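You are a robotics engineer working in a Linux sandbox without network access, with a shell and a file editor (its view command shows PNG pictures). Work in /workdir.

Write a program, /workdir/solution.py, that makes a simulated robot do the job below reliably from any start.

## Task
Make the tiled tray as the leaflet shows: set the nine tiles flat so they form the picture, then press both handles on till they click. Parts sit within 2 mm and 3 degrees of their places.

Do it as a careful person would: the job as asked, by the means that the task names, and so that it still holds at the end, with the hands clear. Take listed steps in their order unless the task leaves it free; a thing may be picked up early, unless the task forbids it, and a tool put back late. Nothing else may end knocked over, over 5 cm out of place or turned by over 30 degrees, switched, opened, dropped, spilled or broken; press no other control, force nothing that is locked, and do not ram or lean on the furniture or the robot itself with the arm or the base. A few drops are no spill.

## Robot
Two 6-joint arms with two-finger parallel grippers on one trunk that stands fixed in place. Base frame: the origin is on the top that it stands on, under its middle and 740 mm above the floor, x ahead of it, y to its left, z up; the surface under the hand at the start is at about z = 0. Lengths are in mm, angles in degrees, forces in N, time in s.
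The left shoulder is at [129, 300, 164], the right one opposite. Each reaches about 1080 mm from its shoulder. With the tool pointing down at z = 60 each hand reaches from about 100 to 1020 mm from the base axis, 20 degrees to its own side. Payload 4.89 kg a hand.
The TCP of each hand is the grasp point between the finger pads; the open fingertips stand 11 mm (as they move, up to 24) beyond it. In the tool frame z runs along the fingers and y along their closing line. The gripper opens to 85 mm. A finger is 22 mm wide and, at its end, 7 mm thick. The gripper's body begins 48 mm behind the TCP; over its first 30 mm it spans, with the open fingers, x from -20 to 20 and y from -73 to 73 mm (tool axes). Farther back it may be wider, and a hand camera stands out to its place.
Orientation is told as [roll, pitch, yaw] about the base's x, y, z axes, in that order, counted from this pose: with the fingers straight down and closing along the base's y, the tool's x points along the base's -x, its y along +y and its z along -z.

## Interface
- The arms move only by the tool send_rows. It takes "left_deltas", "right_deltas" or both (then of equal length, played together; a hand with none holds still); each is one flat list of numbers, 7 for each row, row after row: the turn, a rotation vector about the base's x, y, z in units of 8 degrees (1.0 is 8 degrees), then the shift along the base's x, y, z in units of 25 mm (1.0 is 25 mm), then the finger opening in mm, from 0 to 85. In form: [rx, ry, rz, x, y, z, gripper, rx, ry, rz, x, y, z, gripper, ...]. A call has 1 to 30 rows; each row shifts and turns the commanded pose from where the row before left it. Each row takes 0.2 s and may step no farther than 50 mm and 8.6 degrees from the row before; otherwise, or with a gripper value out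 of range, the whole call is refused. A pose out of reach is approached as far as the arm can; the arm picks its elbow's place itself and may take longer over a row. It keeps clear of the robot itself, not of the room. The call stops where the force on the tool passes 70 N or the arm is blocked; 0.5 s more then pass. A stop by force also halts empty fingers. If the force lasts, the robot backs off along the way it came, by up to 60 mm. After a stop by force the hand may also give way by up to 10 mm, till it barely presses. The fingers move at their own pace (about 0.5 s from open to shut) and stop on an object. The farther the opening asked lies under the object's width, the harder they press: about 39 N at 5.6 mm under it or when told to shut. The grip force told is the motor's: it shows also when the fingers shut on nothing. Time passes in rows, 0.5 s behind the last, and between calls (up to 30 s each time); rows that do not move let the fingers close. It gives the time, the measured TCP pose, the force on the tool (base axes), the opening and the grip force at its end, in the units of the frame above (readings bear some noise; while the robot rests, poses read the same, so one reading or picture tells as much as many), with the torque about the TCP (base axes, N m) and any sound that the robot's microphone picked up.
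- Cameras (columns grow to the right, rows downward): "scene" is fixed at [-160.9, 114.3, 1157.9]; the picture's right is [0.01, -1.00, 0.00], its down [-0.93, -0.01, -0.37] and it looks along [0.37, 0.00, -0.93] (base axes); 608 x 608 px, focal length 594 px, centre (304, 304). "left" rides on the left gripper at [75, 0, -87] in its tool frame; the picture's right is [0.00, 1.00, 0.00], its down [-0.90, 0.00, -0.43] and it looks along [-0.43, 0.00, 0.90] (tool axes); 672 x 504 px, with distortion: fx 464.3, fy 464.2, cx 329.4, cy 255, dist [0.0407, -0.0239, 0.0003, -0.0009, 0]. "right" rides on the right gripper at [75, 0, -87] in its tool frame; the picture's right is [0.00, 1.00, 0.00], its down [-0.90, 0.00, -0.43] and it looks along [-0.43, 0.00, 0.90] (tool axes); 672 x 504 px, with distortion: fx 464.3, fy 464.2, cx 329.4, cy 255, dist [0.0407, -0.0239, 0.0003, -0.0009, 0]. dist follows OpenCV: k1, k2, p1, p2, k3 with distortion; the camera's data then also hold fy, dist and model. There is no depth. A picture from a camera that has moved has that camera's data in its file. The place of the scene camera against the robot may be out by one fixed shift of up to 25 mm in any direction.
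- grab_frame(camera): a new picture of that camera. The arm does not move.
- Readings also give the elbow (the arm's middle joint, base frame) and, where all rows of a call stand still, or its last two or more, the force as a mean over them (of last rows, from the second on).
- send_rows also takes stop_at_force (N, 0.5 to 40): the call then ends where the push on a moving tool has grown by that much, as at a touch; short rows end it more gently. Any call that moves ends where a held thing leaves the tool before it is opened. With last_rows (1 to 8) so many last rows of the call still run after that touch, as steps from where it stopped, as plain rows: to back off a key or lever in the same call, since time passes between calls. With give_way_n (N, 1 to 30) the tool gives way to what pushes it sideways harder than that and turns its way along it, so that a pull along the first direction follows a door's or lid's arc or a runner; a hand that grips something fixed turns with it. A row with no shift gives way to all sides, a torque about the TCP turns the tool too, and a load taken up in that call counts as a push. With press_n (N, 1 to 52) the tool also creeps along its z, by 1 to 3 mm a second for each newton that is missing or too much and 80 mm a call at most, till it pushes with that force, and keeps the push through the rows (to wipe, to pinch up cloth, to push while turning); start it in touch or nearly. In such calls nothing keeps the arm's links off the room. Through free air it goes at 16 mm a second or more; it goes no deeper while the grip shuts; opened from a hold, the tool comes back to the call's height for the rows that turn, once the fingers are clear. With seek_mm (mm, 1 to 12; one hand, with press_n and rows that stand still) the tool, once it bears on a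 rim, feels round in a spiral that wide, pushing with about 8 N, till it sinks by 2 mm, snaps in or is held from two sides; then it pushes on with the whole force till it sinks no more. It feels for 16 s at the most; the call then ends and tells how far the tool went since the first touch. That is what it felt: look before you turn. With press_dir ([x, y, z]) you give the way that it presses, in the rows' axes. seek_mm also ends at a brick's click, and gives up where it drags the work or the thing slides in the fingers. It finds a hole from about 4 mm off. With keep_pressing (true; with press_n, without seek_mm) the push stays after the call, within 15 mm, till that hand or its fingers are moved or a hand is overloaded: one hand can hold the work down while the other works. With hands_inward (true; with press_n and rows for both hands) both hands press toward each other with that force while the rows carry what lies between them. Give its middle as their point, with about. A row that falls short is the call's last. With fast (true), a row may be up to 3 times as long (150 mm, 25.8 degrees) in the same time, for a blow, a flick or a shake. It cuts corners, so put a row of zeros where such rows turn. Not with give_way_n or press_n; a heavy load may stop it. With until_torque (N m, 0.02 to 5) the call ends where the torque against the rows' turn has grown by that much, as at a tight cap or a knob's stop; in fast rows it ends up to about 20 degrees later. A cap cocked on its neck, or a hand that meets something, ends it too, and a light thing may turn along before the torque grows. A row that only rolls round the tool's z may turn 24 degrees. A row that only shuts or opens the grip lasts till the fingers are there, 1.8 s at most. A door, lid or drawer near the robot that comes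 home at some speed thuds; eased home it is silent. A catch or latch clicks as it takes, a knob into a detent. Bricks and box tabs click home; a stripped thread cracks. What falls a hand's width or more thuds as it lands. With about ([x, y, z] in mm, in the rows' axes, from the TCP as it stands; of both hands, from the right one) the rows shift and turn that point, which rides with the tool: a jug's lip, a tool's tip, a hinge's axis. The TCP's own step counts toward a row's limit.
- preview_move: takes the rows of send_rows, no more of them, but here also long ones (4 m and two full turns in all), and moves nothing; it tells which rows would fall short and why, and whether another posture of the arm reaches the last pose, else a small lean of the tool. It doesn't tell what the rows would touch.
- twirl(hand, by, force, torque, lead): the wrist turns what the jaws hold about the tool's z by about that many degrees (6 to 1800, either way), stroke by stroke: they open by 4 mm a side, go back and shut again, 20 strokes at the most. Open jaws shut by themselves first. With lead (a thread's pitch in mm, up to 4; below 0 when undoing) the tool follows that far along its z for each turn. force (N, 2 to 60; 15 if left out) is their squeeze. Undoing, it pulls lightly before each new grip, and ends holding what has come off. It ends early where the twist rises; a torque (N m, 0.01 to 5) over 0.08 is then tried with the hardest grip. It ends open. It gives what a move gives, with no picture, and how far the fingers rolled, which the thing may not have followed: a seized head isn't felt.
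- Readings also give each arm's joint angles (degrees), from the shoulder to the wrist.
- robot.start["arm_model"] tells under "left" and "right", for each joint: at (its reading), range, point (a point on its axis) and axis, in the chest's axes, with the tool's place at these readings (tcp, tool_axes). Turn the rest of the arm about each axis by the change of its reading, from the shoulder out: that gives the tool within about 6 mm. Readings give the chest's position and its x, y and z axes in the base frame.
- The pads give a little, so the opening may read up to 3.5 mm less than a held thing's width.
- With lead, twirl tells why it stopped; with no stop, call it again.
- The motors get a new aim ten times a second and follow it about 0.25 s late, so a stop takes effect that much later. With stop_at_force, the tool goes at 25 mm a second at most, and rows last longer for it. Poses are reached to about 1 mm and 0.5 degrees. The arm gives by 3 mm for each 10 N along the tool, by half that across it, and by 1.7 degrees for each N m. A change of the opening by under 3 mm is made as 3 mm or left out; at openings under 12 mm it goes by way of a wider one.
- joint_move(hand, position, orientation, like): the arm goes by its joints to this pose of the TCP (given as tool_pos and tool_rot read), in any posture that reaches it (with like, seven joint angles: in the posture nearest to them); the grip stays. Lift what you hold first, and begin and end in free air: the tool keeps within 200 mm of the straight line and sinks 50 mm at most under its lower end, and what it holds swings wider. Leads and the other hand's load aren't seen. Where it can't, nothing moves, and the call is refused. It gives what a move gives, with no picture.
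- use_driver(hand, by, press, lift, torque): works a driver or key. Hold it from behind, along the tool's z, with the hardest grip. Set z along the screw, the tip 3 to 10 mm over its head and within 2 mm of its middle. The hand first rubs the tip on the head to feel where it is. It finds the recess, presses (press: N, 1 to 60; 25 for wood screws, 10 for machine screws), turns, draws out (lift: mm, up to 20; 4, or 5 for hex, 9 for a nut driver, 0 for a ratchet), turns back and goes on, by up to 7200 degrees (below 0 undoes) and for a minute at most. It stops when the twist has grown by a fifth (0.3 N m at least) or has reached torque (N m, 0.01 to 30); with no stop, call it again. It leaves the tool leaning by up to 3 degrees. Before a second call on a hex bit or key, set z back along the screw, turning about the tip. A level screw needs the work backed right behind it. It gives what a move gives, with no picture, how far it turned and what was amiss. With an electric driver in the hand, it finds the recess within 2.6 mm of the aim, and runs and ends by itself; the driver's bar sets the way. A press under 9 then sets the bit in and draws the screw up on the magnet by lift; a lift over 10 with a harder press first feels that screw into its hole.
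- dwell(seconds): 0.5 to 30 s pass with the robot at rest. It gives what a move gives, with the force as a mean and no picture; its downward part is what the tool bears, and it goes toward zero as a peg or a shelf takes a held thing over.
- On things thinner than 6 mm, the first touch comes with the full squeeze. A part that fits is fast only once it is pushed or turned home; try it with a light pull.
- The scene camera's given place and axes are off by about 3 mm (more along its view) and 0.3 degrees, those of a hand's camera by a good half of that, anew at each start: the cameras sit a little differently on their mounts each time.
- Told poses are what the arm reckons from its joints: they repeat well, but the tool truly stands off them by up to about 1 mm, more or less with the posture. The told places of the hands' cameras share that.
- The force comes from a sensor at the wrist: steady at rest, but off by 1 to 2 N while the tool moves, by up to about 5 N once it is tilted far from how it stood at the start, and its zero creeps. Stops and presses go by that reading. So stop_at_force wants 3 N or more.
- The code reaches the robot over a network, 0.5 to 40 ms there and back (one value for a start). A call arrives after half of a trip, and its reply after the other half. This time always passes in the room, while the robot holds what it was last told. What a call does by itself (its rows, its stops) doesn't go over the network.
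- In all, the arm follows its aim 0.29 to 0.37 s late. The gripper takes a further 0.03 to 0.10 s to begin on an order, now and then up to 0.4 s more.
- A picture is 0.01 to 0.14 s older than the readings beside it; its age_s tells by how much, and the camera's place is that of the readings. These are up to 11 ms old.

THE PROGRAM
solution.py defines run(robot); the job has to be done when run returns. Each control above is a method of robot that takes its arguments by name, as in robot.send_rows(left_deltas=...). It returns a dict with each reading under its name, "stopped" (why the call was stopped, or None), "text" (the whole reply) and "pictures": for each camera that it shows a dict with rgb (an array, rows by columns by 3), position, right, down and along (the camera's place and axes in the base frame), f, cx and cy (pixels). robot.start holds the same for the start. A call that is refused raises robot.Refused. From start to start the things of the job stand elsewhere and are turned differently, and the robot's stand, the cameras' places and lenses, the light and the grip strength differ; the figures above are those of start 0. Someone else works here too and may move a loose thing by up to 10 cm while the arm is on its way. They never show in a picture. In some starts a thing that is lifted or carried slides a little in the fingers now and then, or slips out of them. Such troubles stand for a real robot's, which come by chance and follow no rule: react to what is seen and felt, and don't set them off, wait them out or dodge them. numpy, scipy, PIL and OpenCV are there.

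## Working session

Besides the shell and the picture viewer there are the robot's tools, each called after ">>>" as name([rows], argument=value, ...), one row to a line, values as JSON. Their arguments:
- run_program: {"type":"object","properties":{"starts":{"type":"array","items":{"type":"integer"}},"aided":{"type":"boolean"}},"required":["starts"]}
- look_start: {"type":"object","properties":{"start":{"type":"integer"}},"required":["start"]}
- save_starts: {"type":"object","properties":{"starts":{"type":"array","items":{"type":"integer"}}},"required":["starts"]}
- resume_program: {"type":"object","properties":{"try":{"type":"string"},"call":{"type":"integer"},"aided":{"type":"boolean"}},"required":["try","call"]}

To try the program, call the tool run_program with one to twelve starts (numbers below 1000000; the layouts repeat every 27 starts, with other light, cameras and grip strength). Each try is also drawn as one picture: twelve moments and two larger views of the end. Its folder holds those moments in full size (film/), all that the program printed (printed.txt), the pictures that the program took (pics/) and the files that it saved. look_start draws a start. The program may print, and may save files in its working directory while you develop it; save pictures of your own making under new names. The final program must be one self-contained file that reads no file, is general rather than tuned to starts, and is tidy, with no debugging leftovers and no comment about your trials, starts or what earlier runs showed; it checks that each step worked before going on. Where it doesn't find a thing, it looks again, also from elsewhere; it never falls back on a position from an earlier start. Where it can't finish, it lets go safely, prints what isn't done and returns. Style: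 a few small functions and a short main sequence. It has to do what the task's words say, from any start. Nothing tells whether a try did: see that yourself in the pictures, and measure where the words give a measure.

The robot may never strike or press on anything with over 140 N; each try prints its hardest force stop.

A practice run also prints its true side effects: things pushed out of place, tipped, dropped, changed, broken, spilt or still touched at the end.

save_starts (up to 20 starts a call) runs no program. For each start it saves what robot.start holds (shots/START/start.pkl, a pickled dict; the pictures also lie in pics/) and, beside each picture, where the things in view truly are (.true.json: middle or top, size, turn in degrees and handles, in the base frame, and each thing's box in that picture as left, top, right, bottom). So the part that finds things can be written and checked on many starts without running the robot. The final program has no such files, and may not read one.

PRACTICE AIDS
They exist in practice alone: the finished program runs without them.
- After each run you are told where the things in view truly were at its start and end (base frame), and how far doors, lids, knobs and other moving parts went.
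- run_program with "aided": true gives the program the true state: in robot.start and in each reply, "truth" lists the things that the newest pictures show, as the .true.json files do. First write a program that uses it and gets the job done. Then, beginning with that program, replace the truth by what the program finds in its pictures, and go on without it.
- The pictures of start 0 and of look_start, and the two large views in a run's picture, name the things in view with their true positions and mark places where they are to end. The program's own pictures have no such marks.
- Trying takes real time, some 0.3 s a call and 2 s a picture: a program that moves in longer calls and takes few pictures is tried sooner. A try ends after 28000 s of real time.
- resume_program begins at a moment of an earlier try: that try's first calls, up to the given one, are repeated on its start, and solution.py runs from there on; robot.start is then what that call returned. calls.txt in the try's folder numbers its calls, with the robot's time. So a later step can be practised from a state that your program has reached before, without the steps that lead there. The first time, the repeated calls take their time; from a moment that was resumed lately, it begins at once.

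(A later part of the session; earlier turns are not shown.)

View /workdir/pics/a.png

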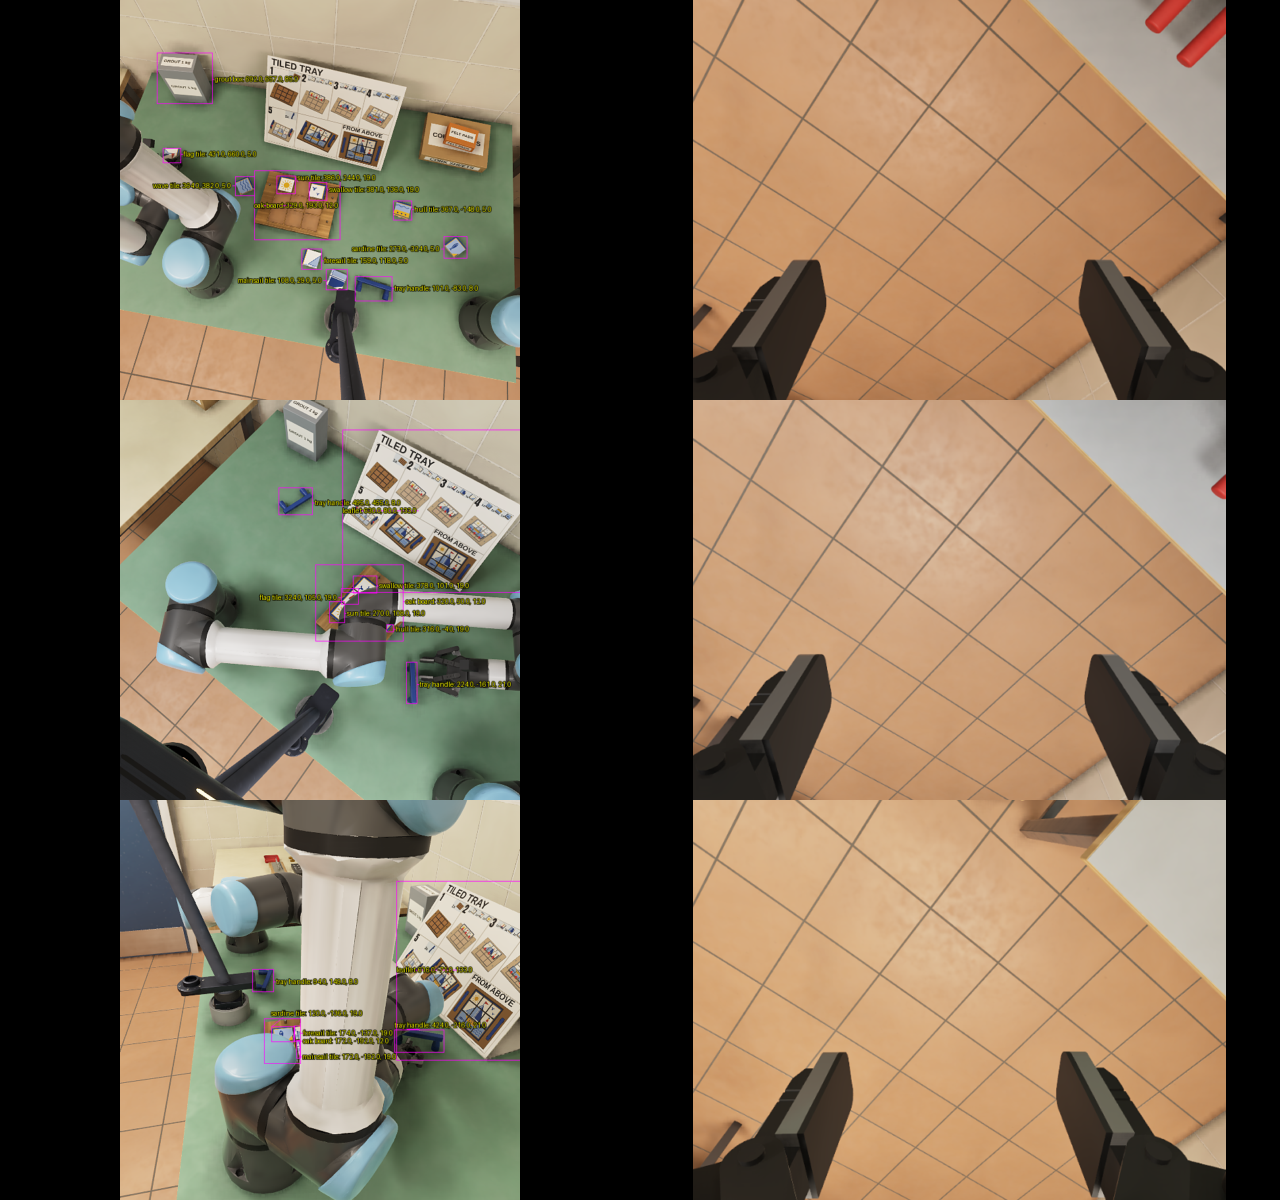

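```bash
cd /workdir && wc -l src/*.py && cat src/a_head.py src/c_arm.py
```

```text
  112 src/a_head.py
  414 src/b_vision.py
  190 src/c_arm.py
  253 src/d_cell.py
  409 src/e_job.py
   45 src/z_debug.py
    1 src/z_handles.py
 1424 total
"""Make the tiled tray: set the nine picture tiles into the board, then press on both handles.

Lengths are in mm and angles in degrees.  Things have 4 x 4 frames in the robot's base frame.
A hand pose is [x, y, z, yaw, pitch]: the fingers' closing line always stays level.
"""
import collections
import itertools
import re

import cv2
import numpy as np
from scipy.spatial.transform import Rotation

# The parts.  A tile's frame is the middle of its face, with x to the picture's right.  The
# board's is the middle of its underside, with x along it.  A handle's lies midway between its
# feet, with x along the bar and z up the posts.
TILE, TILE_HEIGHT, PITCH = 50.0, 10.0, 54.5
BOARD, BOARD_TOP, RIB_TOP = np.array([244.0, 188.0]), 14.0, 18.0
PEG_X, PEG_TOP = 107.0, 24.0
POST_X, POST_RADIUS, BAR, HANDLE_HEIGHT = 42.0, 9.0, np.array([108.0, 14.0, 13.0]), 42.0

# Column and row of each tile.  The rows go in the leaflet's order, each with its ends first,
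# which leaves the fingers the most room.
CELLS = {"sun": (-1, 1), "swallow": (1, 1), "flag": (0, 1),
         "foresail": (-1, 0), "lighthouse": (1, 0), "mainsail": (0, 0),
         "sardine": (-1, -1), "wave": (1, -1), "hull": (0, -1)}
HANDLES = ["first handle", "second handle"]
PARTS = [*CELLS, *HANDLES]

TABLE_COLOUR = np.array([112.0, 138.0, 106.0])


# ---------------------------------------------------------------- frames and fitting

def frame(x=0.0, y=0.0, z=0.0, yaw=0.0, pitch=0.0, roll=0.0):
    result = np.eye(4)
    result[:3, :3] = Rotation.from_euler("xyz", [roll, pitch, yaw], degrees=True).as_matrix()
    result[:3, 3] = x, y, z
    return result


def apply(place, points):
    return np.asarray(points, float) @ place[:3, :3].T + place[:3, 3]


def wrap(angle):
    return (angle + 180) % 360 - 180


def yaw_of(place):
    return np.degrees(np.arctan2(place[1, 0], place[0, 0]))


def tilt_of(place):
    return np.degrees(np.arccos(np.clip(place[2, 2], -1, 1)))


def apart(a, b):
    """Level distance between two frames."""
    return np.linalg.norm(a[:2, 3] - b[:2, 3])


def near(a, b, distance, angle):
    return apart(a, b) < distance and abs(wrap(yaw_of(a) - yaw_of(b))) < angle


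def corners(low, high):
    return np.array(list(itertools.product(*zip(low, high))), float)


def grid(xs, ys, z=0.0):
    x, y = np.meshgrid(xs, ys)
    return np.stack([x, y, np.full(x.shape, z)], -1)


def nudged(place, step):
    """A frame shifted and turned about its own origin: x, y, z, yaw, pitch, roll in base axes."""
    result = frame(0, 0, 0, *step[3:]) @ place
    result[:3, 3] = place[:3, 3] + step[:3]
    return result


FLAT, UPRIGHT, FREE = [0, 1, 3], [0, 1, 2, 3], [0, 1, 2, 3, 4, 5]


def solve(residuals, count, probe=0.2, rounds=8):
    """Gauss-Newton from zero for `count` unknowns."""
    x = np.zeros(count)
    for _ in range(rounds):
        slopes = np.stack([residuals(x + d) - residuals(x - d) for d in np.eye(count) * probe], 1)
        step = np.linalg.lstsq(slopes / (2 * probe), -residuals(x), rcond=1e-4)[0]
        x += np.clip(step, -5, 5)
        if np.abs(step).max() < probe / 8:
            break
    return x


def refine(place, residuals, axes, probe=0.2):
    """The frame near `place`, moved only along `axes`, with the least squared residuals."""
    spread = np.eye(6)[axes]
    return nudged(place, solve(lambda x: residuals(nudged(place, x @ spread)), len(axes), probe) @ spread)


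def blur(image, sigma):
    return cv2.GaussianBlur(image, (0, 0), sigma)


def fill_hull(image, pixels, value):
    points = np.round(np.clip(pixels, -9000, 9000) * 16).astype(np.int32)
    cv2.fillConvexPoly(image, cv2.convexHull(points), value, shift=4)


# ---------------------------------------------------------------- arms

FINGERS_DOWN = np.diag([-1.0, 1.0, -1.0, 1.0])
WRIST_BACK, WRIST_ASIDE, WRIST_LINK = 242.0, 134.0, 100.0


class Setback(Exception):
    """A step did not work; the job looks again and retries."""


def tool_frame(pose):
    return frame(*pose) @ FINGERS_DOWN


def hand_pose(tool):
    yaw, pitch = np.arctan2(-tool[0, 1], tool[1, 1]), np.arctan2(tool[2, 0], -tool[2, 2])
    return np.r_[tool[:3, 3], np.degrees([yaw, pitch])]


def raised(pose, height):
    return pose + [0, 0, height, 0, 0]


def backed(pose, distance):
    """The pose drawn back along the fingers."""
    return pose - np.r_[tool_frame(pose)[:3, 2], 0, 0] * distance


def way_back(pose, distance):
    """A path back along the fingers.  A hand that lies flat first goes level, out from under a handle's bar."""
    if pose[4] > 60:
        pose = np.r_[backed(pose, 25)[:2], pose[2:]]
    return [pose, backed(pose, distance)]


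def aimed(point, distance, yaw, pitch):
    """The pose that has a point in the middle of the hand camera's picture."""
    eye = np.asarray(point) - tool_frame([0, 0, 0, yaw, pitch - CAMERA_LEAN])[:3, 2] * distance
    return np.r_[eye - apply(tool_frame([0, 0, 0, yaw, pitch]), CAMERA_AT), yaw, pitch]


def filled(low, high, spacing=7):
    axes = [np.linspace(a, b, int(np.ceil((b - a) / spacing)) + 1) for a, b in zip(low, high)]
    return np.array(list(itertools.product(*axes)))


def hand_points(opening):
    """Points that fill the fingers, the gripper's body, the camera and the wrist, in the tool frame."""
    finger = np.concatenate([filled(*box) for box in finger_boxes(opening)])
    shaft = filled((-50, -50, -290), (50, 50, -80), 12.5)
    shaft = shaft[np.hypot(*shaft[:, :2].T) <= np.where(shaft[:, 2] < -150, 50, 38)]
    return np.r_[finger, finger * [1, -1, 1], filled((-20, -73, -78), (20, 73, -48), 15), shaft,
                 filled(CAMERA_AT - 24, CAMERA_AT + 24, 16)]


def subdivided(path, step, turn=8.0):
    poses = [path[0]]
    for a, b in zip(path, path[1:]):
        count = max(np.linalg.norm(b[:3] - a[:3]) / step, np.linalg.norm(b[3:] - a[3:]) / turn, 1)
        poses += list(np.linspace(a, b, int(np.ceil(count)) + 1)[1:])
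    return poses


class Arm:
    def __init__(self, robot, name, readings):
        self.robot, self.name, self.readings = robot, name, readings
        self.side = 1 if name == "left" else -1
        self.base = np.add(readings["arm_model"][name]["point"][0], readings["chest position"])[:2]
        self.opening, self.mounting, self.load, self.parked = 85.0, None, None, False
        self.heard = ""
        self.lag = np.zeros(3)      # how far the joints' friction keeps the hand from its commanded place

    def reading(self, what):
        return np.array(self.readings[f"{self.name}_{what}"], float)

    @property
    def tool(self):
        return frame(*self.reading("tool_pos"), *self.reading("tool_rot")[::-1]) @ FINGERS_DOWN

    @property
    def pose(self):
        joints = self.reading("joint angles")
        return self.wound(hand_pose(self.tool), self.side * (joints[-1] - joints[0]))

    @property
    def gap(self):
        return float(self.reading("finger_gap"))

    def wrist(self, pose):
        """Bearing and distance of the wrist from the arm's base."""
        x, y = backed(pose, WRIST_BACK)[:2] - self.base
        return self.side * (wrap(self.side * np.degrees(np.arctan2(y, x)) - 20) + 20), np.hypot(x, y)

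    def heading(self, pose):
        """The way the arm points, which is the yaw at which the last joint is in its middle."""
        bearing, distance = self.wrist(pose)
        return bearing + self.side * np.degrees(np.arcsin(WRIST_ASIDE / max(distance, WRIST_ASIDE)))

    def wound(self, pose, yaw=None):
        """The same pose with its yaw counted from another one, by default from the arm's heading."""
        yaw = self.heading(pose) if yaw is None else yaw
        return np.r_[pose[:3], yaw + wrap(pose[3] - yaw), pose[4]]

    def twist(self, pose):
        return abs(wrap(pose[3] - self.heading(pose)))

    def may_reach(self, pose):
        return 235 < self.wrist(pose)[1] < 900 and self.twist(pose) < 168

    def around(self, bearing, distance, z, yaw, pitch):
        """The pose that has the wrist at this bearing and distance from the arm's base."""
        wrist = self.base + distance * np.array([np.cos(np.radians(bearing)), np.sin(np.radians(bearing))])
        return np.r_[backed(np.r_[wrist, 0, yaw, pitch], -WRIST_BACK)[:2], z, yaw, pitch]

    def upright(self, outward, distance, z):
        """Fingers down and untwisted, at a bearing counted outward from straight ahead."""
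        pose = self.around(self.side * outward, distance, z, 0, 0)
        return np.r_[pose[:3], self.heading(pose), 0]

    def arc(self, start, goal):
        """Poses that swing the wrist round the arm's base."""
        a, b = (np.r_[self.wrist(pose), pose[2:]] for pose in (start, goal))
        count = int(np.clip(max(abs(b - a)[[0, 3, 4]] / [20, 45, 20]) + 2, 2, 8))
        return [self.around(*between) for between in np.linspace(a, b, count)[1:]]

    def wrist_points(self, pose):
        """Points under the joint housing that stands off the wrist."""
        heading = np.radians(self.heading(pose))
        outward = self.side * np.array([-np.sin(heading), np.cos(heading), 0])
        link = self.side * np.cross(outward, tool_frame(pose)[:3, 2])
        joint = backed(pose, WRIST_BACK)[:3] + WRIST_LINK * link / np.linalg.norm(link)
        return (joint + np.outer([0, 60, 127], outward)[:, None] + corners((-55, -55, -55), (55, 55, 0))).reshape(-1, 3)

    def rows(self, path):
        tools = [frame(*self.lag) @ self.tool] + [tool_frame(pose) for pose in path]
        return [[*Rotation.from_matrix(b[:3, :3] @ a[:3, :3].T).as_rotvec(degrees=True) / 8,
                 *(b - a)[:3, 3] / 25, self.opening] for a, b in zip(tools, tools[1:])]

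    def can_follow(self, path):
        try:
            reply = self.robot.preview_move(**{f"{self.name}_deltas": np.ravel(self.rows(path)).tolist()})
        except self.robot.Refused:
            return False
        return "fall short" not in reply["text"]

    def send(self, rows, **options):
        """Play rows; tells whether they were stopped."""
        self.parked, self.lag = False, np.zeros(3)
        for i in range(0, len(rows), 30):
            deltas = np.ravel(rows[i:i + 30]).tolist()
            self.readings = self.robot.send_rows(**{f"{self.name}_deltas": deltas}, **options)
            self.heard += str(self.readings.get("heard", ""))
            if self.readings["stopped"]:
                return True
        return False

    def still(self, count):
        return [[0, 0, 0, 0, 0, 0, self.opening]] * count

    def follow(self, path, step=45.0, within=15.0):
        rows = self.rows(subdivided([self.pose, *path], step)[1:])
        stopped = self.send(rows + self.still(1))
        short = path[-1][:3] - self.pose[:3]
        if stopped or np.linalg.norm(short) > within:
            raise Setback(f"the {self.name} arm stopped on its way: {self.readings['stopped']}")
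        if np.linalg.norm(short) < 1.1:
            self.lag = short * (1 if len(rows) < 3 else 0.5)

    def settle(self, pose):
        """Go exactly to a pose nearby."""
        self.follow([pose], step=15)
        if not self.lag.any():
            self.follow([pose], step=15, within=1.8)

    def withdraw(self, distance):
        self.follow(way_back(self.pose, distance), step=15)

    def feel(self, pose, force=4.0, step=1.5):
        """Creep toward a pose; tells whether something was touched."""
        return self.send(self.rows(subdivided([self.pose, pose], step)[1:]), stop_at_force=force)

    def grip(self, opening):
        self.opening = float(opening)
        self.send(self.still(3))

    def look(self):
        picture = self.robot.grab_frame(camera=self.name)["pictures"][self.name]
        return View(picture, self.tool, self.gap, MOUNTING if self.mounting is None else self.mounting)
```

```bash
cd /workdir && cat src/d_cell.py
```

```text
# ---------------------------------------------------------------- the bench

HIGH = 370.0

# Bearings outward from straight ahead, and distances from an arm's base, to look down from.
SURVEY = [(30, 320), (-15, 340), (-45, 520), (-70, 320)]
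WIDER_SURVEY = [(70, 300), (20, 540), (-15, 520), (-45, 250), (-60, 640), (-85, 450), (-95, 280)]

# What a hand holds: the part, the tool's frame in the part's, its width, and the pose it was taken in.
Load = collections.namedtuple("Load", "name held width origin")


def body(name, place):
    return handle_body(place) if name in HANDLES else tile_body(place)


def board_bodies(place):
    """The board as convex bodies: its plate, its ribs and its pegs."""
    boxes = [((0, 0), BOARD / 2, BOARD_TOP), ((0, 0), np.full(2, 1.55 * PITCH), RIB_TOP)]
    boxes += [(peg, np.full(2, 3), PEG_TOP) for peg in corners((-PEG_X, -POST_X), (PEG_X, POST_X))]
    return [apply(place, corners([*(centre - half), 0], [*(centre + half), top])) for centre, half, top in boxes]


def middle(name, place):
    return place @ frame(z=HANDLE_HEIGHT / 2) if name in HANDLES else place


def load_points(name, held):
    """Points that fill a held part, in the tool frame."""
    if name in HANDLES:
        return apply(np.linalg.inv(held), filled((-54, -9, 0), (54, 9, HANDLE_HEIGHT), 14))
    return apply(np.linalg.inv(held), filled((-25, -25, -TILE_HEIGHT), (25, 25, 0), 12.5))


def fit_part(view, name, place):
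    """A part's frame near the one expected, or None if the view doesn't show it there."""
    if name in HANDLES:
        found, score = fit_handle(view, place, FLAT)
        return found if score > HANDLE_SCORE else None
    found, score = fit_any_tile(view, name, place)
    return found if score > (0.55 if near(found, place, 6, 4) else TILE_SCORE) else None


def fit_held_tile(view, name, place):
    """The frame of a tile that may have slid down in the fingers, or None if it isn't seen there."""
    found, score = max((fit_tile(view, name, frame(z=-slid) @ place, UPRIGHT) for slid in (0, 4, 8)), key=score_of)
    if abs(found[2, 3] - place[2, 3]) < 1.5:
        found, score = fit_tile(view, name, place, FLAT)
    return found if score > 0.55 and near(found, place, 8, 4) else None


class Bench:
    """What is known of the table and the parts on it, and the arms' ways among them."""

    def __init__(self, robot):
        self.arms = [Arm(robot, name, robot.start) for name in ("right", "left")]
        self.loose = {}      # frames of the parts that lie about
        self.fitted = {}     # frames of the parts that are in place, in the board's frame
        self.lost = {}       # frames at which parts or the board were last seen, where that is in doubt
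        self.tried = []      # the poses in which parts were to be gripped
        self.board, self.measured_by = None, None
        self.table = np.zeros(MAP_POINTS.shape[:2], np.uint8)      # bare, or under a known thing

    def places(self):
        """The frames of all parts whose places are known."""
        return {**self.loose, **{name: self.board @ seat for name, seat in self.fitted.items() if self.board is not None}}

    def heights(self, margin, without=()):
        """A map of how high things stand.  What isn't known to be low is taken to rise like the leaflet."""
        x = np.float32(MAP_POINTS[..., 0])
        low = cv2.morphologyEx(self.table | (x < 200), cv2.MORPH_CLOSE, np.ones((15, 15), np.uint8))
        inside = x - np.maximum.accumulate(np.where(low, x, x.min()), axis=1)
        heights = np.float32(np.interp(inside * (1 if margin < 8 else 3), [0, 30, 36, 100], [0, 84, 190, 275]))
        heights[x > x[self.table > 0].max(initial=650)] = 2000
        bodies = [body(name, place) for name, place in self.places().items() if name not in without]
        if self.board is not None and "board" not in without:
            bodies += board_bodies(self.board)
        for points in sorted(bodies, key=lambda points: points[:, 2].max()):
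            fill_hull(heights, on_map(points), points[:, 2].max())
        for centre, radius in [(arm.base, 84) for arm in self.arms] + [((0, 0), 52)]:
            cv2.circle(heights, tuple(on_map(centre).astype(int).tolist()), int(radius / MAP_STEP), 50, -1)
        size = 2 * int(margin / MAP_STEP) + 1
        return cv2.dilate(heights, cv2.getStructuringElement(cv2.MORPH_ELLIPSE, (size, size)))

    def mark_table(self, points):
        around = points[:, None] + corners((-10, -10, 0), (10, 10, 0))
        fill_hull(self.table, on_map(around.reshape(-1, 3)), 1)

    def clear(self, arm, path, heights, points):
        """Whether points that ride with the tool, and the wrist, pass over everything on the map."""
        for pose in subdivided(path, 10):
            world = np.r_[apply(tool_frame(pose), points), arm.wrist_points(pose)]
            column, row = np.clip(np.round(on_map(world)).astype(int), 0, np.array(heights.shape[::-1]) - 1).T
            if (world[:, 2] < np.where(heights[row, column] > 0, heights[row, column] + 3, -3)).any():
                return False
        return True

    def ways(self, arm, start, goal, heights, points):
        """Clear paths between two poses, lowest and shortest first."""
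        for detour, lift in itertools.product((False, True), (0, 25, 60, 150, 300)):
            z = min(min(start[2], goal[2]) + lift, HIGH)
            stops = [raised(pose, max(z - pose[2], 0)) for pose in (start, goal)]
            if detour:
                stops.insert(1, arm.upright(-25, 400, max(stops[0][2], stops[1][2])))
            path = [stops[0]] + [pose for a, b in zip(stops, stops[1:]) for pose in arm.arc(a, b)] + [goal]
            if self.clear(arm, path, heights, points):
                yield path

    def travel(self, arm, goals):
        """Take the hand to the first of these poses that it can get to; tells whether it did."""
        heights, points = self.heights(5), hand_points(arm.opening)
        if arm.load:
            points = np.r_[hand_points(arm.load.width), load_points(arm.load.name, arm.load.held)]
        for goal in filter(arm.may_reach, goals):
            for path in self.ways(arm, arm.pose, arm.wound(goal), heights, points):
                if arm.can_follow(path):
                    arm.follow(path)
                    return True
        return False

    def draw_in(self, arm):
        """Raise the hand over everything, and bring it away from the far side of the table."""
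        high = raised(arm.pose, max(HIGH - arm.pose[2], 0))
        bearing, distance = arm.wrist(high)
        arm.follow([high, arm.around(bearing, min(distance, 450), *high[2:])], within=np.inf)

    def park(self, arm):
        if not arm.parked:
            arm.parked = self.travel(arm, [arm.upright(outward, 480, HIGH) for outward in (125, 90, 50)])

    def use(self, arm):
        """Swing the other arm back, out of this one's way."""
        self.park(self.arms[1 - self.arms.index(arm)])

    def free_first(self):
        return sorted(self.arms, key=lambda arm: arm.parked)

    def look_down(self, arm, point, distance, turn=0):
        """A view of a point from above, or None if the arm can't get there."""
        heading, arm.opening = arm.heading(np.r_[point, 0, 0]) + turn, 85.0
        poses = [aimed(point, distance, heading + aside, pitch)
                 for pitch, aside in itertools.product((CAMERA_LEAN, 0), (0, -arm.side * 50, arm.side * 50))]
        if not any(map(arm.may_reach, poses)):
            return None
        self.use(arm)
        return arm.look() if self.travel(arm, poses) else None

    def take_in(self, view, scores):
        """Note the bare table and the loose parts that a view shows."""
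        self.table |= view.sample(view.green * view.open, MAP_POINTS) > 0.8
        if self.fitted and self.board is None:
            return
        for name, (place, score) in find_tiles(view, CELLS.keys() - self.fitted).items():
            self.note(name, place, score, scores)
        for name, place in self.places().items():
            if name in CELLS or name in self.fitted:
                view.hide(body(name, place))
        handles = [name for name in HANDLES if name not in self.fitted]
        for place, score in find_handles(view) if handles else []:
            same = [name for name in handles if name in self.loose
                    and apart(middle(name, place), middle(name, self.loose[name])) < 40]
            unknown = [name for name in handles if name not in self.loose]
            self.note((same + unknown + sorted(handles, key=scores.__getitem__))[0], place, score, scores)

    def note(self, name, place, score, scores):
        if score > scores[name]:
            self.loose[name], scores[name] = place, score
            self.mark_table(body(name, place))

    def doubt(self, name):
        """Have a part, or the board, looked for again."""
        if name in self.loose:
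            self.lost[name] = self.loose.pop(name)
        elif name in self.fitted:
            self.lost[name] = self.board @ self.fitted.pop(name)
        elif name == "board" and self.board is not None:
            self.lost[name], self.board, self.measured_by = self.board, None, None

    def missing(self):
        return ["board"] * (self.board is None) + [name for name in PARTS if name not in {**self.loose, **self.fitted}]

    def lookouts(self):
        """Arm, point, distance and turn for views: where things were last seen, then all over the table."""
        for name in self.missing():
            if name in self.lost:
                point = [*middle(name, self.lost[name])[:2, 3], 0]
                for arm, turn in itertools.product(self.free_first(), (0, 100)):
                    if name in self.missing():
                        yield arm, point, 430 if name == "board" else 300, turn
        for spots in SURVEY, WIDER_SURVEY:
            for arm, (outward, distance) in itertools.product(self.free_first(), spots):
                if self.missing() or (spots is SURVEY and not self.lost):
                    yield arm, [*arm.upright(outward, distance, 0)[:2], 0], 460, 0

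    def survey(self):
        """Look for whatever is missing."""
        scores, maps = collections.defaultdict(float), np.zeros((2, *self.table.shape), bool)
        for lookout in self.lookouts():
            view = self.look_down(*lookout)
            if view:
                maps |= [view.sample(mask * view.open, MAP_POINTS + [0, 0, BOARD_TOP]) > 0.6
                         for mask in (view.wood, view.green)]
                if self.board is None:
                    self.board = find_board(*maps, self.lost.get("board", frame(yaw=-90)))
                self.take_in(view, scores)
        if self.board is None:
            raise Setback("the board isn't to be seen")
        self.mark_table(board_bodies(self.board)[0])

    def calibrate(self, arm):
        """Find how the hand's camera truly sits, from views of the board from several sides."""
        centre = self.board[:3, 3] + [0, 0, BOARD_TOP]
        heading, views, arm.opening = arm.heading(np.r_[centre, 0, 0]), [], 85.0
        for distance, turn, pitch in (300, 0, 25), (290, 95, 25), (210, 140, 0), (210, 0, 5), (210, -140, 0), (290, -95, 25):
            poses = [aimed(centre, distance + more, heading + turn * part, pitch) for more in (0, 60) for part in (1, 0.6)]
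            if self.travel(arm, poses):
                views.append(arm.look())
        found = fit_mounting(views, self.board)
        if not found:
            self.doubt("board")
            raise Setback("the views of the board don't agree")
        (arm.mounting, self.board), self.measured_by = found, arm

    def measure_board(self, arm, turn=0):
        """Fix the board's place as this arm sees it from above, and give that view."""
        self.use(arm)
        if arm.mounting is None:
            self.calibrate(arm)
        view = self.look_down(arm, self.board[:3, 3], 310, turn)
        if view is None:
            raise Setback("the board can't be looked at")
        board, edges = fit_board(view, self.board)
        if len(np.unique(edges[1], axis=0)) < 3 or len(edges[0]) < 120:
            self.doubt("board")
            raise Setback("the board isn't where it was")
        self.board, self.measured_by = board, arm
        return view

    def inspect(self):
        """Check from above, from more sides if need be, that all fitted tiles are in their places."""
        unseen = {name: seat for name, seat in self.fitted.items() if name in CELLS}
        for turn in 0, 100, -100:
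            view = self.measure_board(self.measured_by or self.free_first()[0], turn)
            places = {name: fit_part(view, name, self.board @ seat) for name, seat in unseen.items()}
            unseen = {name: unseen[name] for name, place in places.items()
                      if place is None or not near(place, self.board @ unseen[name], 1.9, 2.8)}
            if not unseen:
                return
        for name in unseen:
            self.doubt(name)
        raise Setback(f"out of place: {', '.join(unseen)}")
```

```bash
cd /workdir && cat src/e_job.py
```

```text
# ---------------------------------------------------------------- moving parts

LOOK_BACK, HOVER = 55.0, 25.0
LEANS = (0, 15, -15, 30, -30, 45, 55)


class Grip:
    """A way to hold a part: the tool's frame in the part's, the part's width there, and a cost."""

    def __init__(self, tool, width, cost=0.0):
        self.tool, self.width, self.cost = tool, width, cost
        self.opening = width + (14 if width > 30 else 20)


def grip_from_above(place, point, yaw, lean, width, cost):
    """The grip that puts the lowest corner of the fingertips at the height of a point."""
    tips = np.r_[point[:2], point[2] + 11 * abs(np.sin(np.radians(lean))), yaw, lean]
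    return Grip(np.linalg.inv(place) @ tool_frame(backed(tips, tip_length(width))), width, cost)


def picks(bench, name, grips):
    """Arm, grip and pose for each way to take a part, best first and one arm after the other."""
    tight, roomy = bench.heights(3, [name]), bench.heights(12, [name])
    options = {arm: [] for arm in bench.arms}
    for arm, grip in itertools.product(bench.arms, grips):
        pick, points = arm.wound(hand_pose(bench.loose[name] @ grip.tool)), hand_points(grip.opening)
        down = [backed(pick, LOOK_BACK), pick]
        if arm.may_reach(pick) and bench.clear(arm, down, tight, points):
            cost = grip.cost + 1.5 * (not bench.clear(arm, down, roomy, points)) + arm.parked
            cost += (arm.twist(pick) / 160) ** 4 + np.interp(arm.wrist(pick)[1], [235, 330, 700, 900], [3, 0, 0, 2])
            cost += 15 * abs((bench.loose[name] @ grip.tool)[2, 1])
            cost += 3 * sum(np.linalg.norm(pose - pick) < 12 for pose in bench.tried)
            options[arm].append((cost, arm, grip, pick))
    ranked = [sorted(some, key=lambda option: option[0]) for some in options.values() if some]
    return [option[1:] for some in sorted(ranked, key=lambda some: some[0][0]) for option in some]


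def plan(bench, name, grips, goals, ground):
    """An arm, a grip and a goal that let a part be carried there and lowered onto a map of heights."""
    around, under_way = bench.heights(5), bench.heights(5, [name])
    for arm, grip, pick in picks(bench, name, grips):
        points = np.r_[hand_points(grip.opening), load_points(name, grip.tool)]
        puts = ((goal, arm.wound(hand_pose(goal @ grip.tool))) for goal in goals(arm, grip))
        puts = ((goal, put) for goal, put in puts if arm.may_reach(put)
                and bench.clear(arm, [raised(put, HOVER), put, *way_back(put, 30)], ground, points))
        carries = [(goal, way + [put]) for goal, put in itertools.islice(puts, 25) for way in
                   itertools.islice(bench.ways(arm, backed(pick, 30), raised(put, HOVER), under_way, points), 2)]
        if not carries:
            continue
        bench.use(arm)
        ways = bench.ways(arm, arm.pose, backed(pick, LOOK_BACK), around, hand_points(grip.opening))
        there = next((way + [pick] for way in ways if arm.can_follow(way + [pick])), None)
        carries.sort(key=lambda carry: max(pose[2] for pose in carry[1]) // 60)
        for goal, way in carries[:10] if there else []:
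            if arm.can_follow(there + way):
                return arm, grip, goal
    return None


def pick_up(bench, arm, name, grip):
    """Look at the part from close by, grip it and lift it."""
    expected, arm.opening = bench.loose[name], grip.opening
    bench.tried.append(arm.wound(hand_pose(expected @ grip.tool)))
    if not bench.travel(arm, [backed(hand_pose(expected @ grip.tool), LOOK_BACK)]):
        raise Setback(f"there is no way to the {name}")
    place = fit_part(arm.look(), name, expected)
    if place is None or not near(place, expected, 12, 8):
        raise Setback(f"the {name} isn't where it was")
    bench.loose[name] = place
    pose = arm.wound(hand_pose(place @ grip.tool), arm.pose[3])
    arm.settle(backed(pose, 14))
    if name in CELLS and place[2, 3] < TILE_HEIGHT + 1:
        clearance = apply(tool_frame(pose), hand_points(grip.opening))[:, 2].min()
        touched = arm.feel(raised(pose, -clearance - 3), step=2)
        pose, error = raised(pose, arm.pose[2] + clearance - pose[2]), arm.pose[2] + clearance - pose[2]
        blocked = not touched or abs(error) > 2.5
    else:
        blocked = arm.feel(pose, step=2)
    if blocked:
        raise Setback(f"the fingers didn't come down beside the {name}")
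    arm.settle(pose)
    arm.grip(grip.width - 8)
    if not -4.5 < arm.gap - grip.width < 2:
        raise Setback(f"the fingers didn't close on the {name}")
    aside, _, deeper = apply(np.linalg.inv(bench.loose.pop(name) @ grip.tool), arm.pose[:3])
    arm.load = Load(name, grip.tool @ frame(aside, 0, deeper), grip.width, arm.pose)
    arm.follow([backed(arm.pose, 30)], step=10)


def holds(arm):
    return arm.gap > arm.load.width - 5


def carry(bench, arm, goal):
    """Bring the held part over a goal."""
    if not bench.travel(arm, [raised(hand_pose(goal @ arm.load.held), HOVER)]):
        raise Setback(f"there is no way to carry the {arm.load.name}")
    if not holds(arm):
        raise Setback(f"the {arm.load.name} slipped out")


def let_go(bench, arm, rise):
    name, held, width, _ = arm.load
    bench.loose[name], arm.load = arm.tool @ np.linalg.inv(held), None
    arm.grip(width + 8)
    arm.withdraw(rise)


def free_spots(bench, name, arm):
    """Places on the bare table that suit this arm and leave room for the fingers, best first."""
    room = cv2.distanceTransform(bench.table & (bench.heights(3, [name]) == 0), cv2.DIST_L2, 3) * MAP_STEP
    points, room = MAP_POINTS[::15, ::15, :2].reshape(-1, 2), room[::15, ::15].ravel()
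    reach = np.array([np.linalg.norm(points - other.base, axis=1) for other in bench.arms])
    own = reach[bench.arms.index(arm)]
    good = (room > 45) & (reach.min(0) > 200) & (abs(reach - 520).min(0) < 230) & (own < 800) & (points[:, 0] > 120)
    cost = np.linalg.norm(points - bench.loose[name][:2, 3], axis=1) / 400 + np.maximum(100 - room, 0) / 25
    return points[good][np.argsort((cost + own / 800 + 2 * (reach.min(0) < 290))[good])]


def set_down(bench, name, grips, rest, turns, next_grip=None):
    """Move a part to a free spot.  It is to rest as told, with a grip on it turned by one of `turns` from the arm."""
    spots = {arm: free_spots(bench, name, arm) for arm in bench.arms}

    def goals(arm, grip):
        for spot, turn in itertools.product(spots[arm], turns):
            yaw = arm.heading(np.r_[spot, 0, 0, 0]) + turn - hand_pose(rest @ (next_grip or grip).tool)[3]
            goal = frame(*spot, 0, yaw) @ rest
            if not next_grip or arm.wrist(hand_pose(goal @ next_grip.tool))[1] > 330:
                yield goal

    found = plan(bench, name, grips, goals, bench.heights(12, [name]))
    if not found:
        return False
    arm, grip, goal = found
    if arm.mounting is None:
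        bench.calibrate(arm)
    pick_up(bench, arm, name, grip)
    carry(bench, arm, goal)
    arm.feel(raised(arm.pose, -HOVER - 7), step=2)
    let_go(bench, arm, 30)
    bench.loose[name] = goal
    return True


def bring_over(bench, name, grips, seats):
    """Carry a part over one of its seats on the board.  Gives the arm and that seat, or None."""
    found = plan(bench, name, grips, lambda arm, grip: [bench.board @ seat for seat in seats],
                 bench.heights(3, [name, "board", *CELLS.keys() & bench.fitted]))
    if not found:
        return None
    arm, grip, goal = found
    seat = np.linalg.inv(bench.board) @ goal
    if bench.measured_by is not arm:
        bench.measure_board(arm)
    pick_up(bench, arm, name, grip)
    carry(bench, arm, bench.board @ seat)
    return arm, seat


def take_aim(bench, arm, seat):
    """Look where the board is, and how a tile sits in the fingers.  Gives the pose that seats the held part."""
    view, name = arm.look(), arm.load.name
    place = arm.tool @ np.linalg.inv(arm.load.held)
    if name in CELLS:
        print("  INHAND", [(show(np.linalg.inv(place) @ p), round(s, 3)) for p, s in [max((fit_tile(view, name, frame(z=-slid) @ place, FREE) for slid in (0, 4, 8)), key=score_of)]])
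        place = fit_held_tile(view, name, place)
        if place is None:
            raise Setback(f"the {name} has moved in the fingers")
        arm.load = arm.load._replace(held=np.linalg.inv(place) @ arm.tool)
    view.hide(body(name, place))
    bench.board = fit_board(view, bench.board, 3)[0]
    return arm.wound(hand_pose(bench.board @ seat @ arm.load.held), arm.pose[3])


def ring(radius, count):
    """Level offsets for a pose, all round it."""
    return [radius * np.r_[np.cos(turn), np.sin(turn), 0, 0, 0] for turn in np.arange(count) * 2 * np.pi / count]


# ---------------------------------------------------------------- setting tiles

def tile_grips(leans, crowded=()):
    """Grips across a tile, best deep and upright, and not on the quarters that are crowded."""
    return [grip_from_above(np.eye(4), [0, 0, -depth], 90 * quarter, lean, TILE,
                            abs(lean) / 30 + (9.3 - depth) / 2 + 2 * (quarter % 2 in crowded))
            for quarter, lean, depth in itertools.product(range(4), leans, (9.3, 6, 3))]


def crowded_quarters(bench, name):
    """The turns of a grip, in quarters, that bring a finger down on a neighbour of the tile's pocket."""
    steps = [tuple(abs(np.subtract(CELLS[other], CELLS[name]))) for other in CELLS.keys() & bench.fitted]
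    return [quarter for quarter, step in enumerate([(0, 1), (1, 0)]) if step in steps]


def bring_tile_out(bench, name):
    """Move a tile that no upright hand can take to its pocket out to a better spot."""
    if not set_down(bench, name, tile_grips(LEANS), frame(z=TILE_HEIGHT), (0, 45, -45, 135, -135)):
        raise Setback(f"no arm can take the {name}")


def tamp(bench, arm, name):
    """Feel on the tile's corners whether it lies flat, and rub it off the ribs if it doesn't."""
    place, arm.opening = bench.board @ pocket(name), 34.0
    poses = [np.r_[place[:3, 3] + [0, 0, tip_length(34)], yaw_of(place) + turn, 0] for turn in range(45, 360, 90)]
    poses.sort(key=lambda pose: abs(arm.wound(pose)[3] - arm.pose[3]))
    if not bench.travel(arm, [raised(pose, 14) for pose in poses]):
        raise Setback(f"there is no way to the {name}")
    pose = min((arm.wound(pose, arm.pose[3]) for pose in poses), key=lambda pose: abs(pose[3] - arm.pose[3]))
    for radius in 2, 3.5, 0:
        touched = arm.feel(raised(pose, -3))
        flat = touched and abs(arm.pose[2] - pose[2]) < 1.9
        print("  TAMP", name, touched, arm.pose - pose)
        if radius and touched and not flat:
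            loop = [arm.pose + offset for offset in ring(radius, 10) * 2]
            arm.send(arm.rows([arm.pose, *loop, arm.pose]), press_n=5)
        arm.follow([raised(pose, 10)])
        if flat or not touched:
            return flat
    return False


def set_tile(bench, name):
    seat = pocket(name)
    if near(bench.loose[name], bench.board @ seat, 4, 6):
        arm = bench.measured_by
    else:
        found = bring_over(bench, name, tile_grips([0], crowded_quarters(bench, name)), [seat])
        if not found:
            return bring_tile_out(bench, name)
        arm = found[0]
        pose = take_aim(bench, arm, seat)
        arm.settle(raised(pose, 13))
        touched = arm.feel(raised(pose, -4), step=1)
        print("  DOWN", touched, arm.pose - pose, arm.reading("force"))
        if not touched or arm.pose[2] - pose[2] > 11.5:
            raise Setback(f"the {name} doesn't go into its pocket")
        let_go(bench, arm, 16)
    if not tamp(bench, arm, name):
        raise Setback(f"the {name} doesn't lie flat")
    arm.opening = 70.0
    arm.follow([raised(arm.pose, 30)])
    place = fit_part(arm.look(), name, bench.board @ seat)
    print("  SEAT", None if place is None else show(np.linalg.inv(bench.board @ seat) @ place))
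    if place is None or not near(place, bench.board @ seat, 2, 3):
        raise Setback(f"the {name} isn't in its pocket")
    del bench.loose[name]
    bench.fitted[name] = seat


# ---------------------------------------------------------------- fitting handles

CLICK = re.compile("snap|click")


def bar_grips(place, leans, offsets=(0,)):
    """Grips from above across the bar."""
    grips = []
    for offset, turn, lean in itertools.product(offsets, (0, 180), leans):
        point = apply(place, [offset, 0, HANDLE_HEIGHT - BAR[2] / 2])
        point[2] = max(point[2] - 14, 1.0)
        grips.append(grip_from_above(place, point, yaw_of(place) + turn, lean, BAR[1], abs(lean) / 30 + abs(offset) / 30))
    return grips


def post_grips():
    """Grips on a post of a lying handle, slanted so that they still clear the table once it stands."""
    tool = frame(roll=-70) @ frame(0, -12, 1.8 + tip_length(18), yaw=90) @ FINGERS_DOWN
    return [Grip(frame(x) @ tool, 2 * POST_RADIUS) for x in (POST_X, -POST_X)]


def bring_handle_out(bench, name):
    """Move a handle as it rests to a spot and a turn that suit the arm better."""
    place = bench.loose[name]
    next_grip = post_grips()[0] if rest_of(place) == "lying" else None
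    if not set_down(bench, name, bar_grips(place, LEANS, (0, 22, -22)), RESTS[rest_of(place)],
                    (0, 40, -40, 80, -80), next_grip):
        raise Setback(f"no arm can take the {name}")


def stand_up(bench, name):
    if not set_down(bench, name, post_grips(), RESTS["standing"], (0, 25, -25, 50, -50, 75, -75)):
        bring_handle_out(bench, name)


def free_pegs(bench):
    """The frames on the board in which a handle would be home."""
    taken = [np.sign(seat[0, 3]) for name, seat in bench.fitted.items() if name in HANDLES]
    return [frame(end * PEG_X, 0, BOARD_TOP, turn) for end in (1, -1) if end not in taken for turn in (90, -90)]


def find_pegs(arm, pose):
    """Feel for the pegs' tops, then let the held handle sink over them, trying all round if need be."""
    def lower(spot):
        arm.settle(raised(spot, top + 3))
        arm.feel(raised(spot, -1), step=1)
        return arm.pose[2] - pose[2]

    top, beside = PEG_TOP - BOARD_TOP, np.r_[tool_frame(pose)[:3, 0], 0, 0] * 3.5
    arm.follow([raised(pose + beside, HOVER)])
    touched = arm.feel(raised(pose + beside, top + 3), step=3) or lower(pose + beside)
    print("  TOP", touched, arm.pose - pose)
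    if abs(arm.pose[2] - pose[2] - top) > 2.5:
        raise Setback(f"the {arm.load.name} has moved in the fingers")
    for offset in [np.zeros(5), *ring(1.7, 6), *ring(3.2, 10)]:
        arm.follow([raised(arm.pose, pose[2] + top + 3 - arm.pose[2])])
        if lower(pose + offset) > top / 2:
            print("  DOWN", arm.pose - pose)
            arm.send(arm.still(12), press_n=7, give_way_n=1)
        print("  PEG", offset, arm.pose - pose)
        if arm.pose[2] - pose[2] < top / 2:
            return
    raise Setback(f"the {arm.load.name} doesn't go over its pegs")


def press_home(bench, arm, name, seat):
    """Push on the bar with the shut fingertips, harder and harder, till it clicks."""
    tips = bench.board @ seat @ frame(z=HANDLE_HEIGHT + tip_length(0), yaw=90)
    poses, arm.opening = [np.r_[tips[:3, 3], yaw_of(tips) + turn, 0] for turn in (90, -90, 0, 180)], 0.0
    poses = sorted((arm.wound(pose) for pose in poses), key=lambda pose: abs(pose[3] - arm.pose[3]))
    arm.grip(0)
    if not bench.travel(arm, [raised(pose, 16) for pose in poses]):
        raise Setback(f"there is no way to the {name}")
    pose = min(poses, key=lambda pose: abs(pose[3] - arm.pose[3]))
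    if not arm.feel(raised(pose, -3)) or arm.pose[2] - pose[2] > 6:
        raise Setback(f"the {name} isn't on its pegs")
    for force in 15, 25, 35, 45, 52:
        if not CLICK.search(arm.heard):
            arm.send(arm.still(8), press_n=force)
            print("  PRESS", force, arm.pose - pose, arm.heard)
    height = arm.pose[2] - pose[2]
    arm.follow([raised(pose, HOVER)], step=10)
    if not CLICK.search(arm.heard) and abs(height) > 0.7:
        raise Setback(f"the {name} doesn't click")


def press_on(bench, name):
    seats = [seat for seat in free_pegs(bench) if near(bench.loose[name], bench.board @ seat, 3, 3)]
    if seats:
        arm, seat = bench.measured_by, seats[0]
    else:
        found = bring_over(bench, name, bar_grips(bench.loose[name], [0]), free_pegs(bench))
        if not found:
            return bring_handle_out(bench, name)
        arm, seat = found
        arm.heard = ""
        find_pegs(arm, take_aim(bench, arm, seat))
        let_go(bench, arm, 32)
    press_home(bench, arm, name, seat)
    del bench.loose[name]
    bench.fitted[name], arm.heard = seat, ""


# ---------------------------------------------------------------- the job

ATTEMPTS = 15


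def back_off(bench, arm):
    """Lift the hand clear.  What it still holds goes back to where it was taken from."""
    try:
        if arm.load and holds(arm):
            arm.follow([raised(arm.pose, HOVER)], step=10)
            bench.travel(arm, [raised(arm.load.origin, HOVER)])
            arm.feel(raised(arm.pose, -arm.pose[2]), step=3)
    except Setback as setback:
        print("Setback:", setback)
    if arm.load:
        let_go(bench, arm, LOOK_BACK)
    elif arm.pose[2] < 120:
        arm.grip(min(arm.gap + 12, 85))
        arm.withdraw(LOOK_BACK)


def advance(bench, name):
    """Do the next step for a part, or with none the last check."""
    if bench.missing():
        bench.survey()
    if bench.fitted and (name not in CELLS or bench.measured_by is None):
        bench.inspect()
    if name in bench.missing():
        raise Setback(f"the {name} isn't to be seen")
    if name in CELLS:
        set_tile(bench, name)
    elif name:
        (press_on if rest_of(bench.loose[name]) == "standing" else stand_up)(bench, name)


def run(robot):
    bench, attempts, checked = Bench(robot), collections.Counter(), False
    for arm in bench.arms:
        bench.draw_in(arm)
    while not checked:
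        name = next((name for name in PARTS if name not in bench.fitted), None)
        attempts[name] += 1
        if attempts[name] > ATTEMPTS:
            break
        try:
            advance(bench, name)
            checked = name is None
        except Setback as setback:
            print("Setback:", setback)
            for arm in bench.arms:
                back_off(bench, arm)
            bench.doubt(name)
            bench.measured_by = None
    for arm in bench.arms:
        bench.park(arm)
    left = [name for name in PARTS if name not in bench.fitted]
    print("The tray is made." if checked else f"Not done: {', '.join(left) or 'the last check'}.")
```

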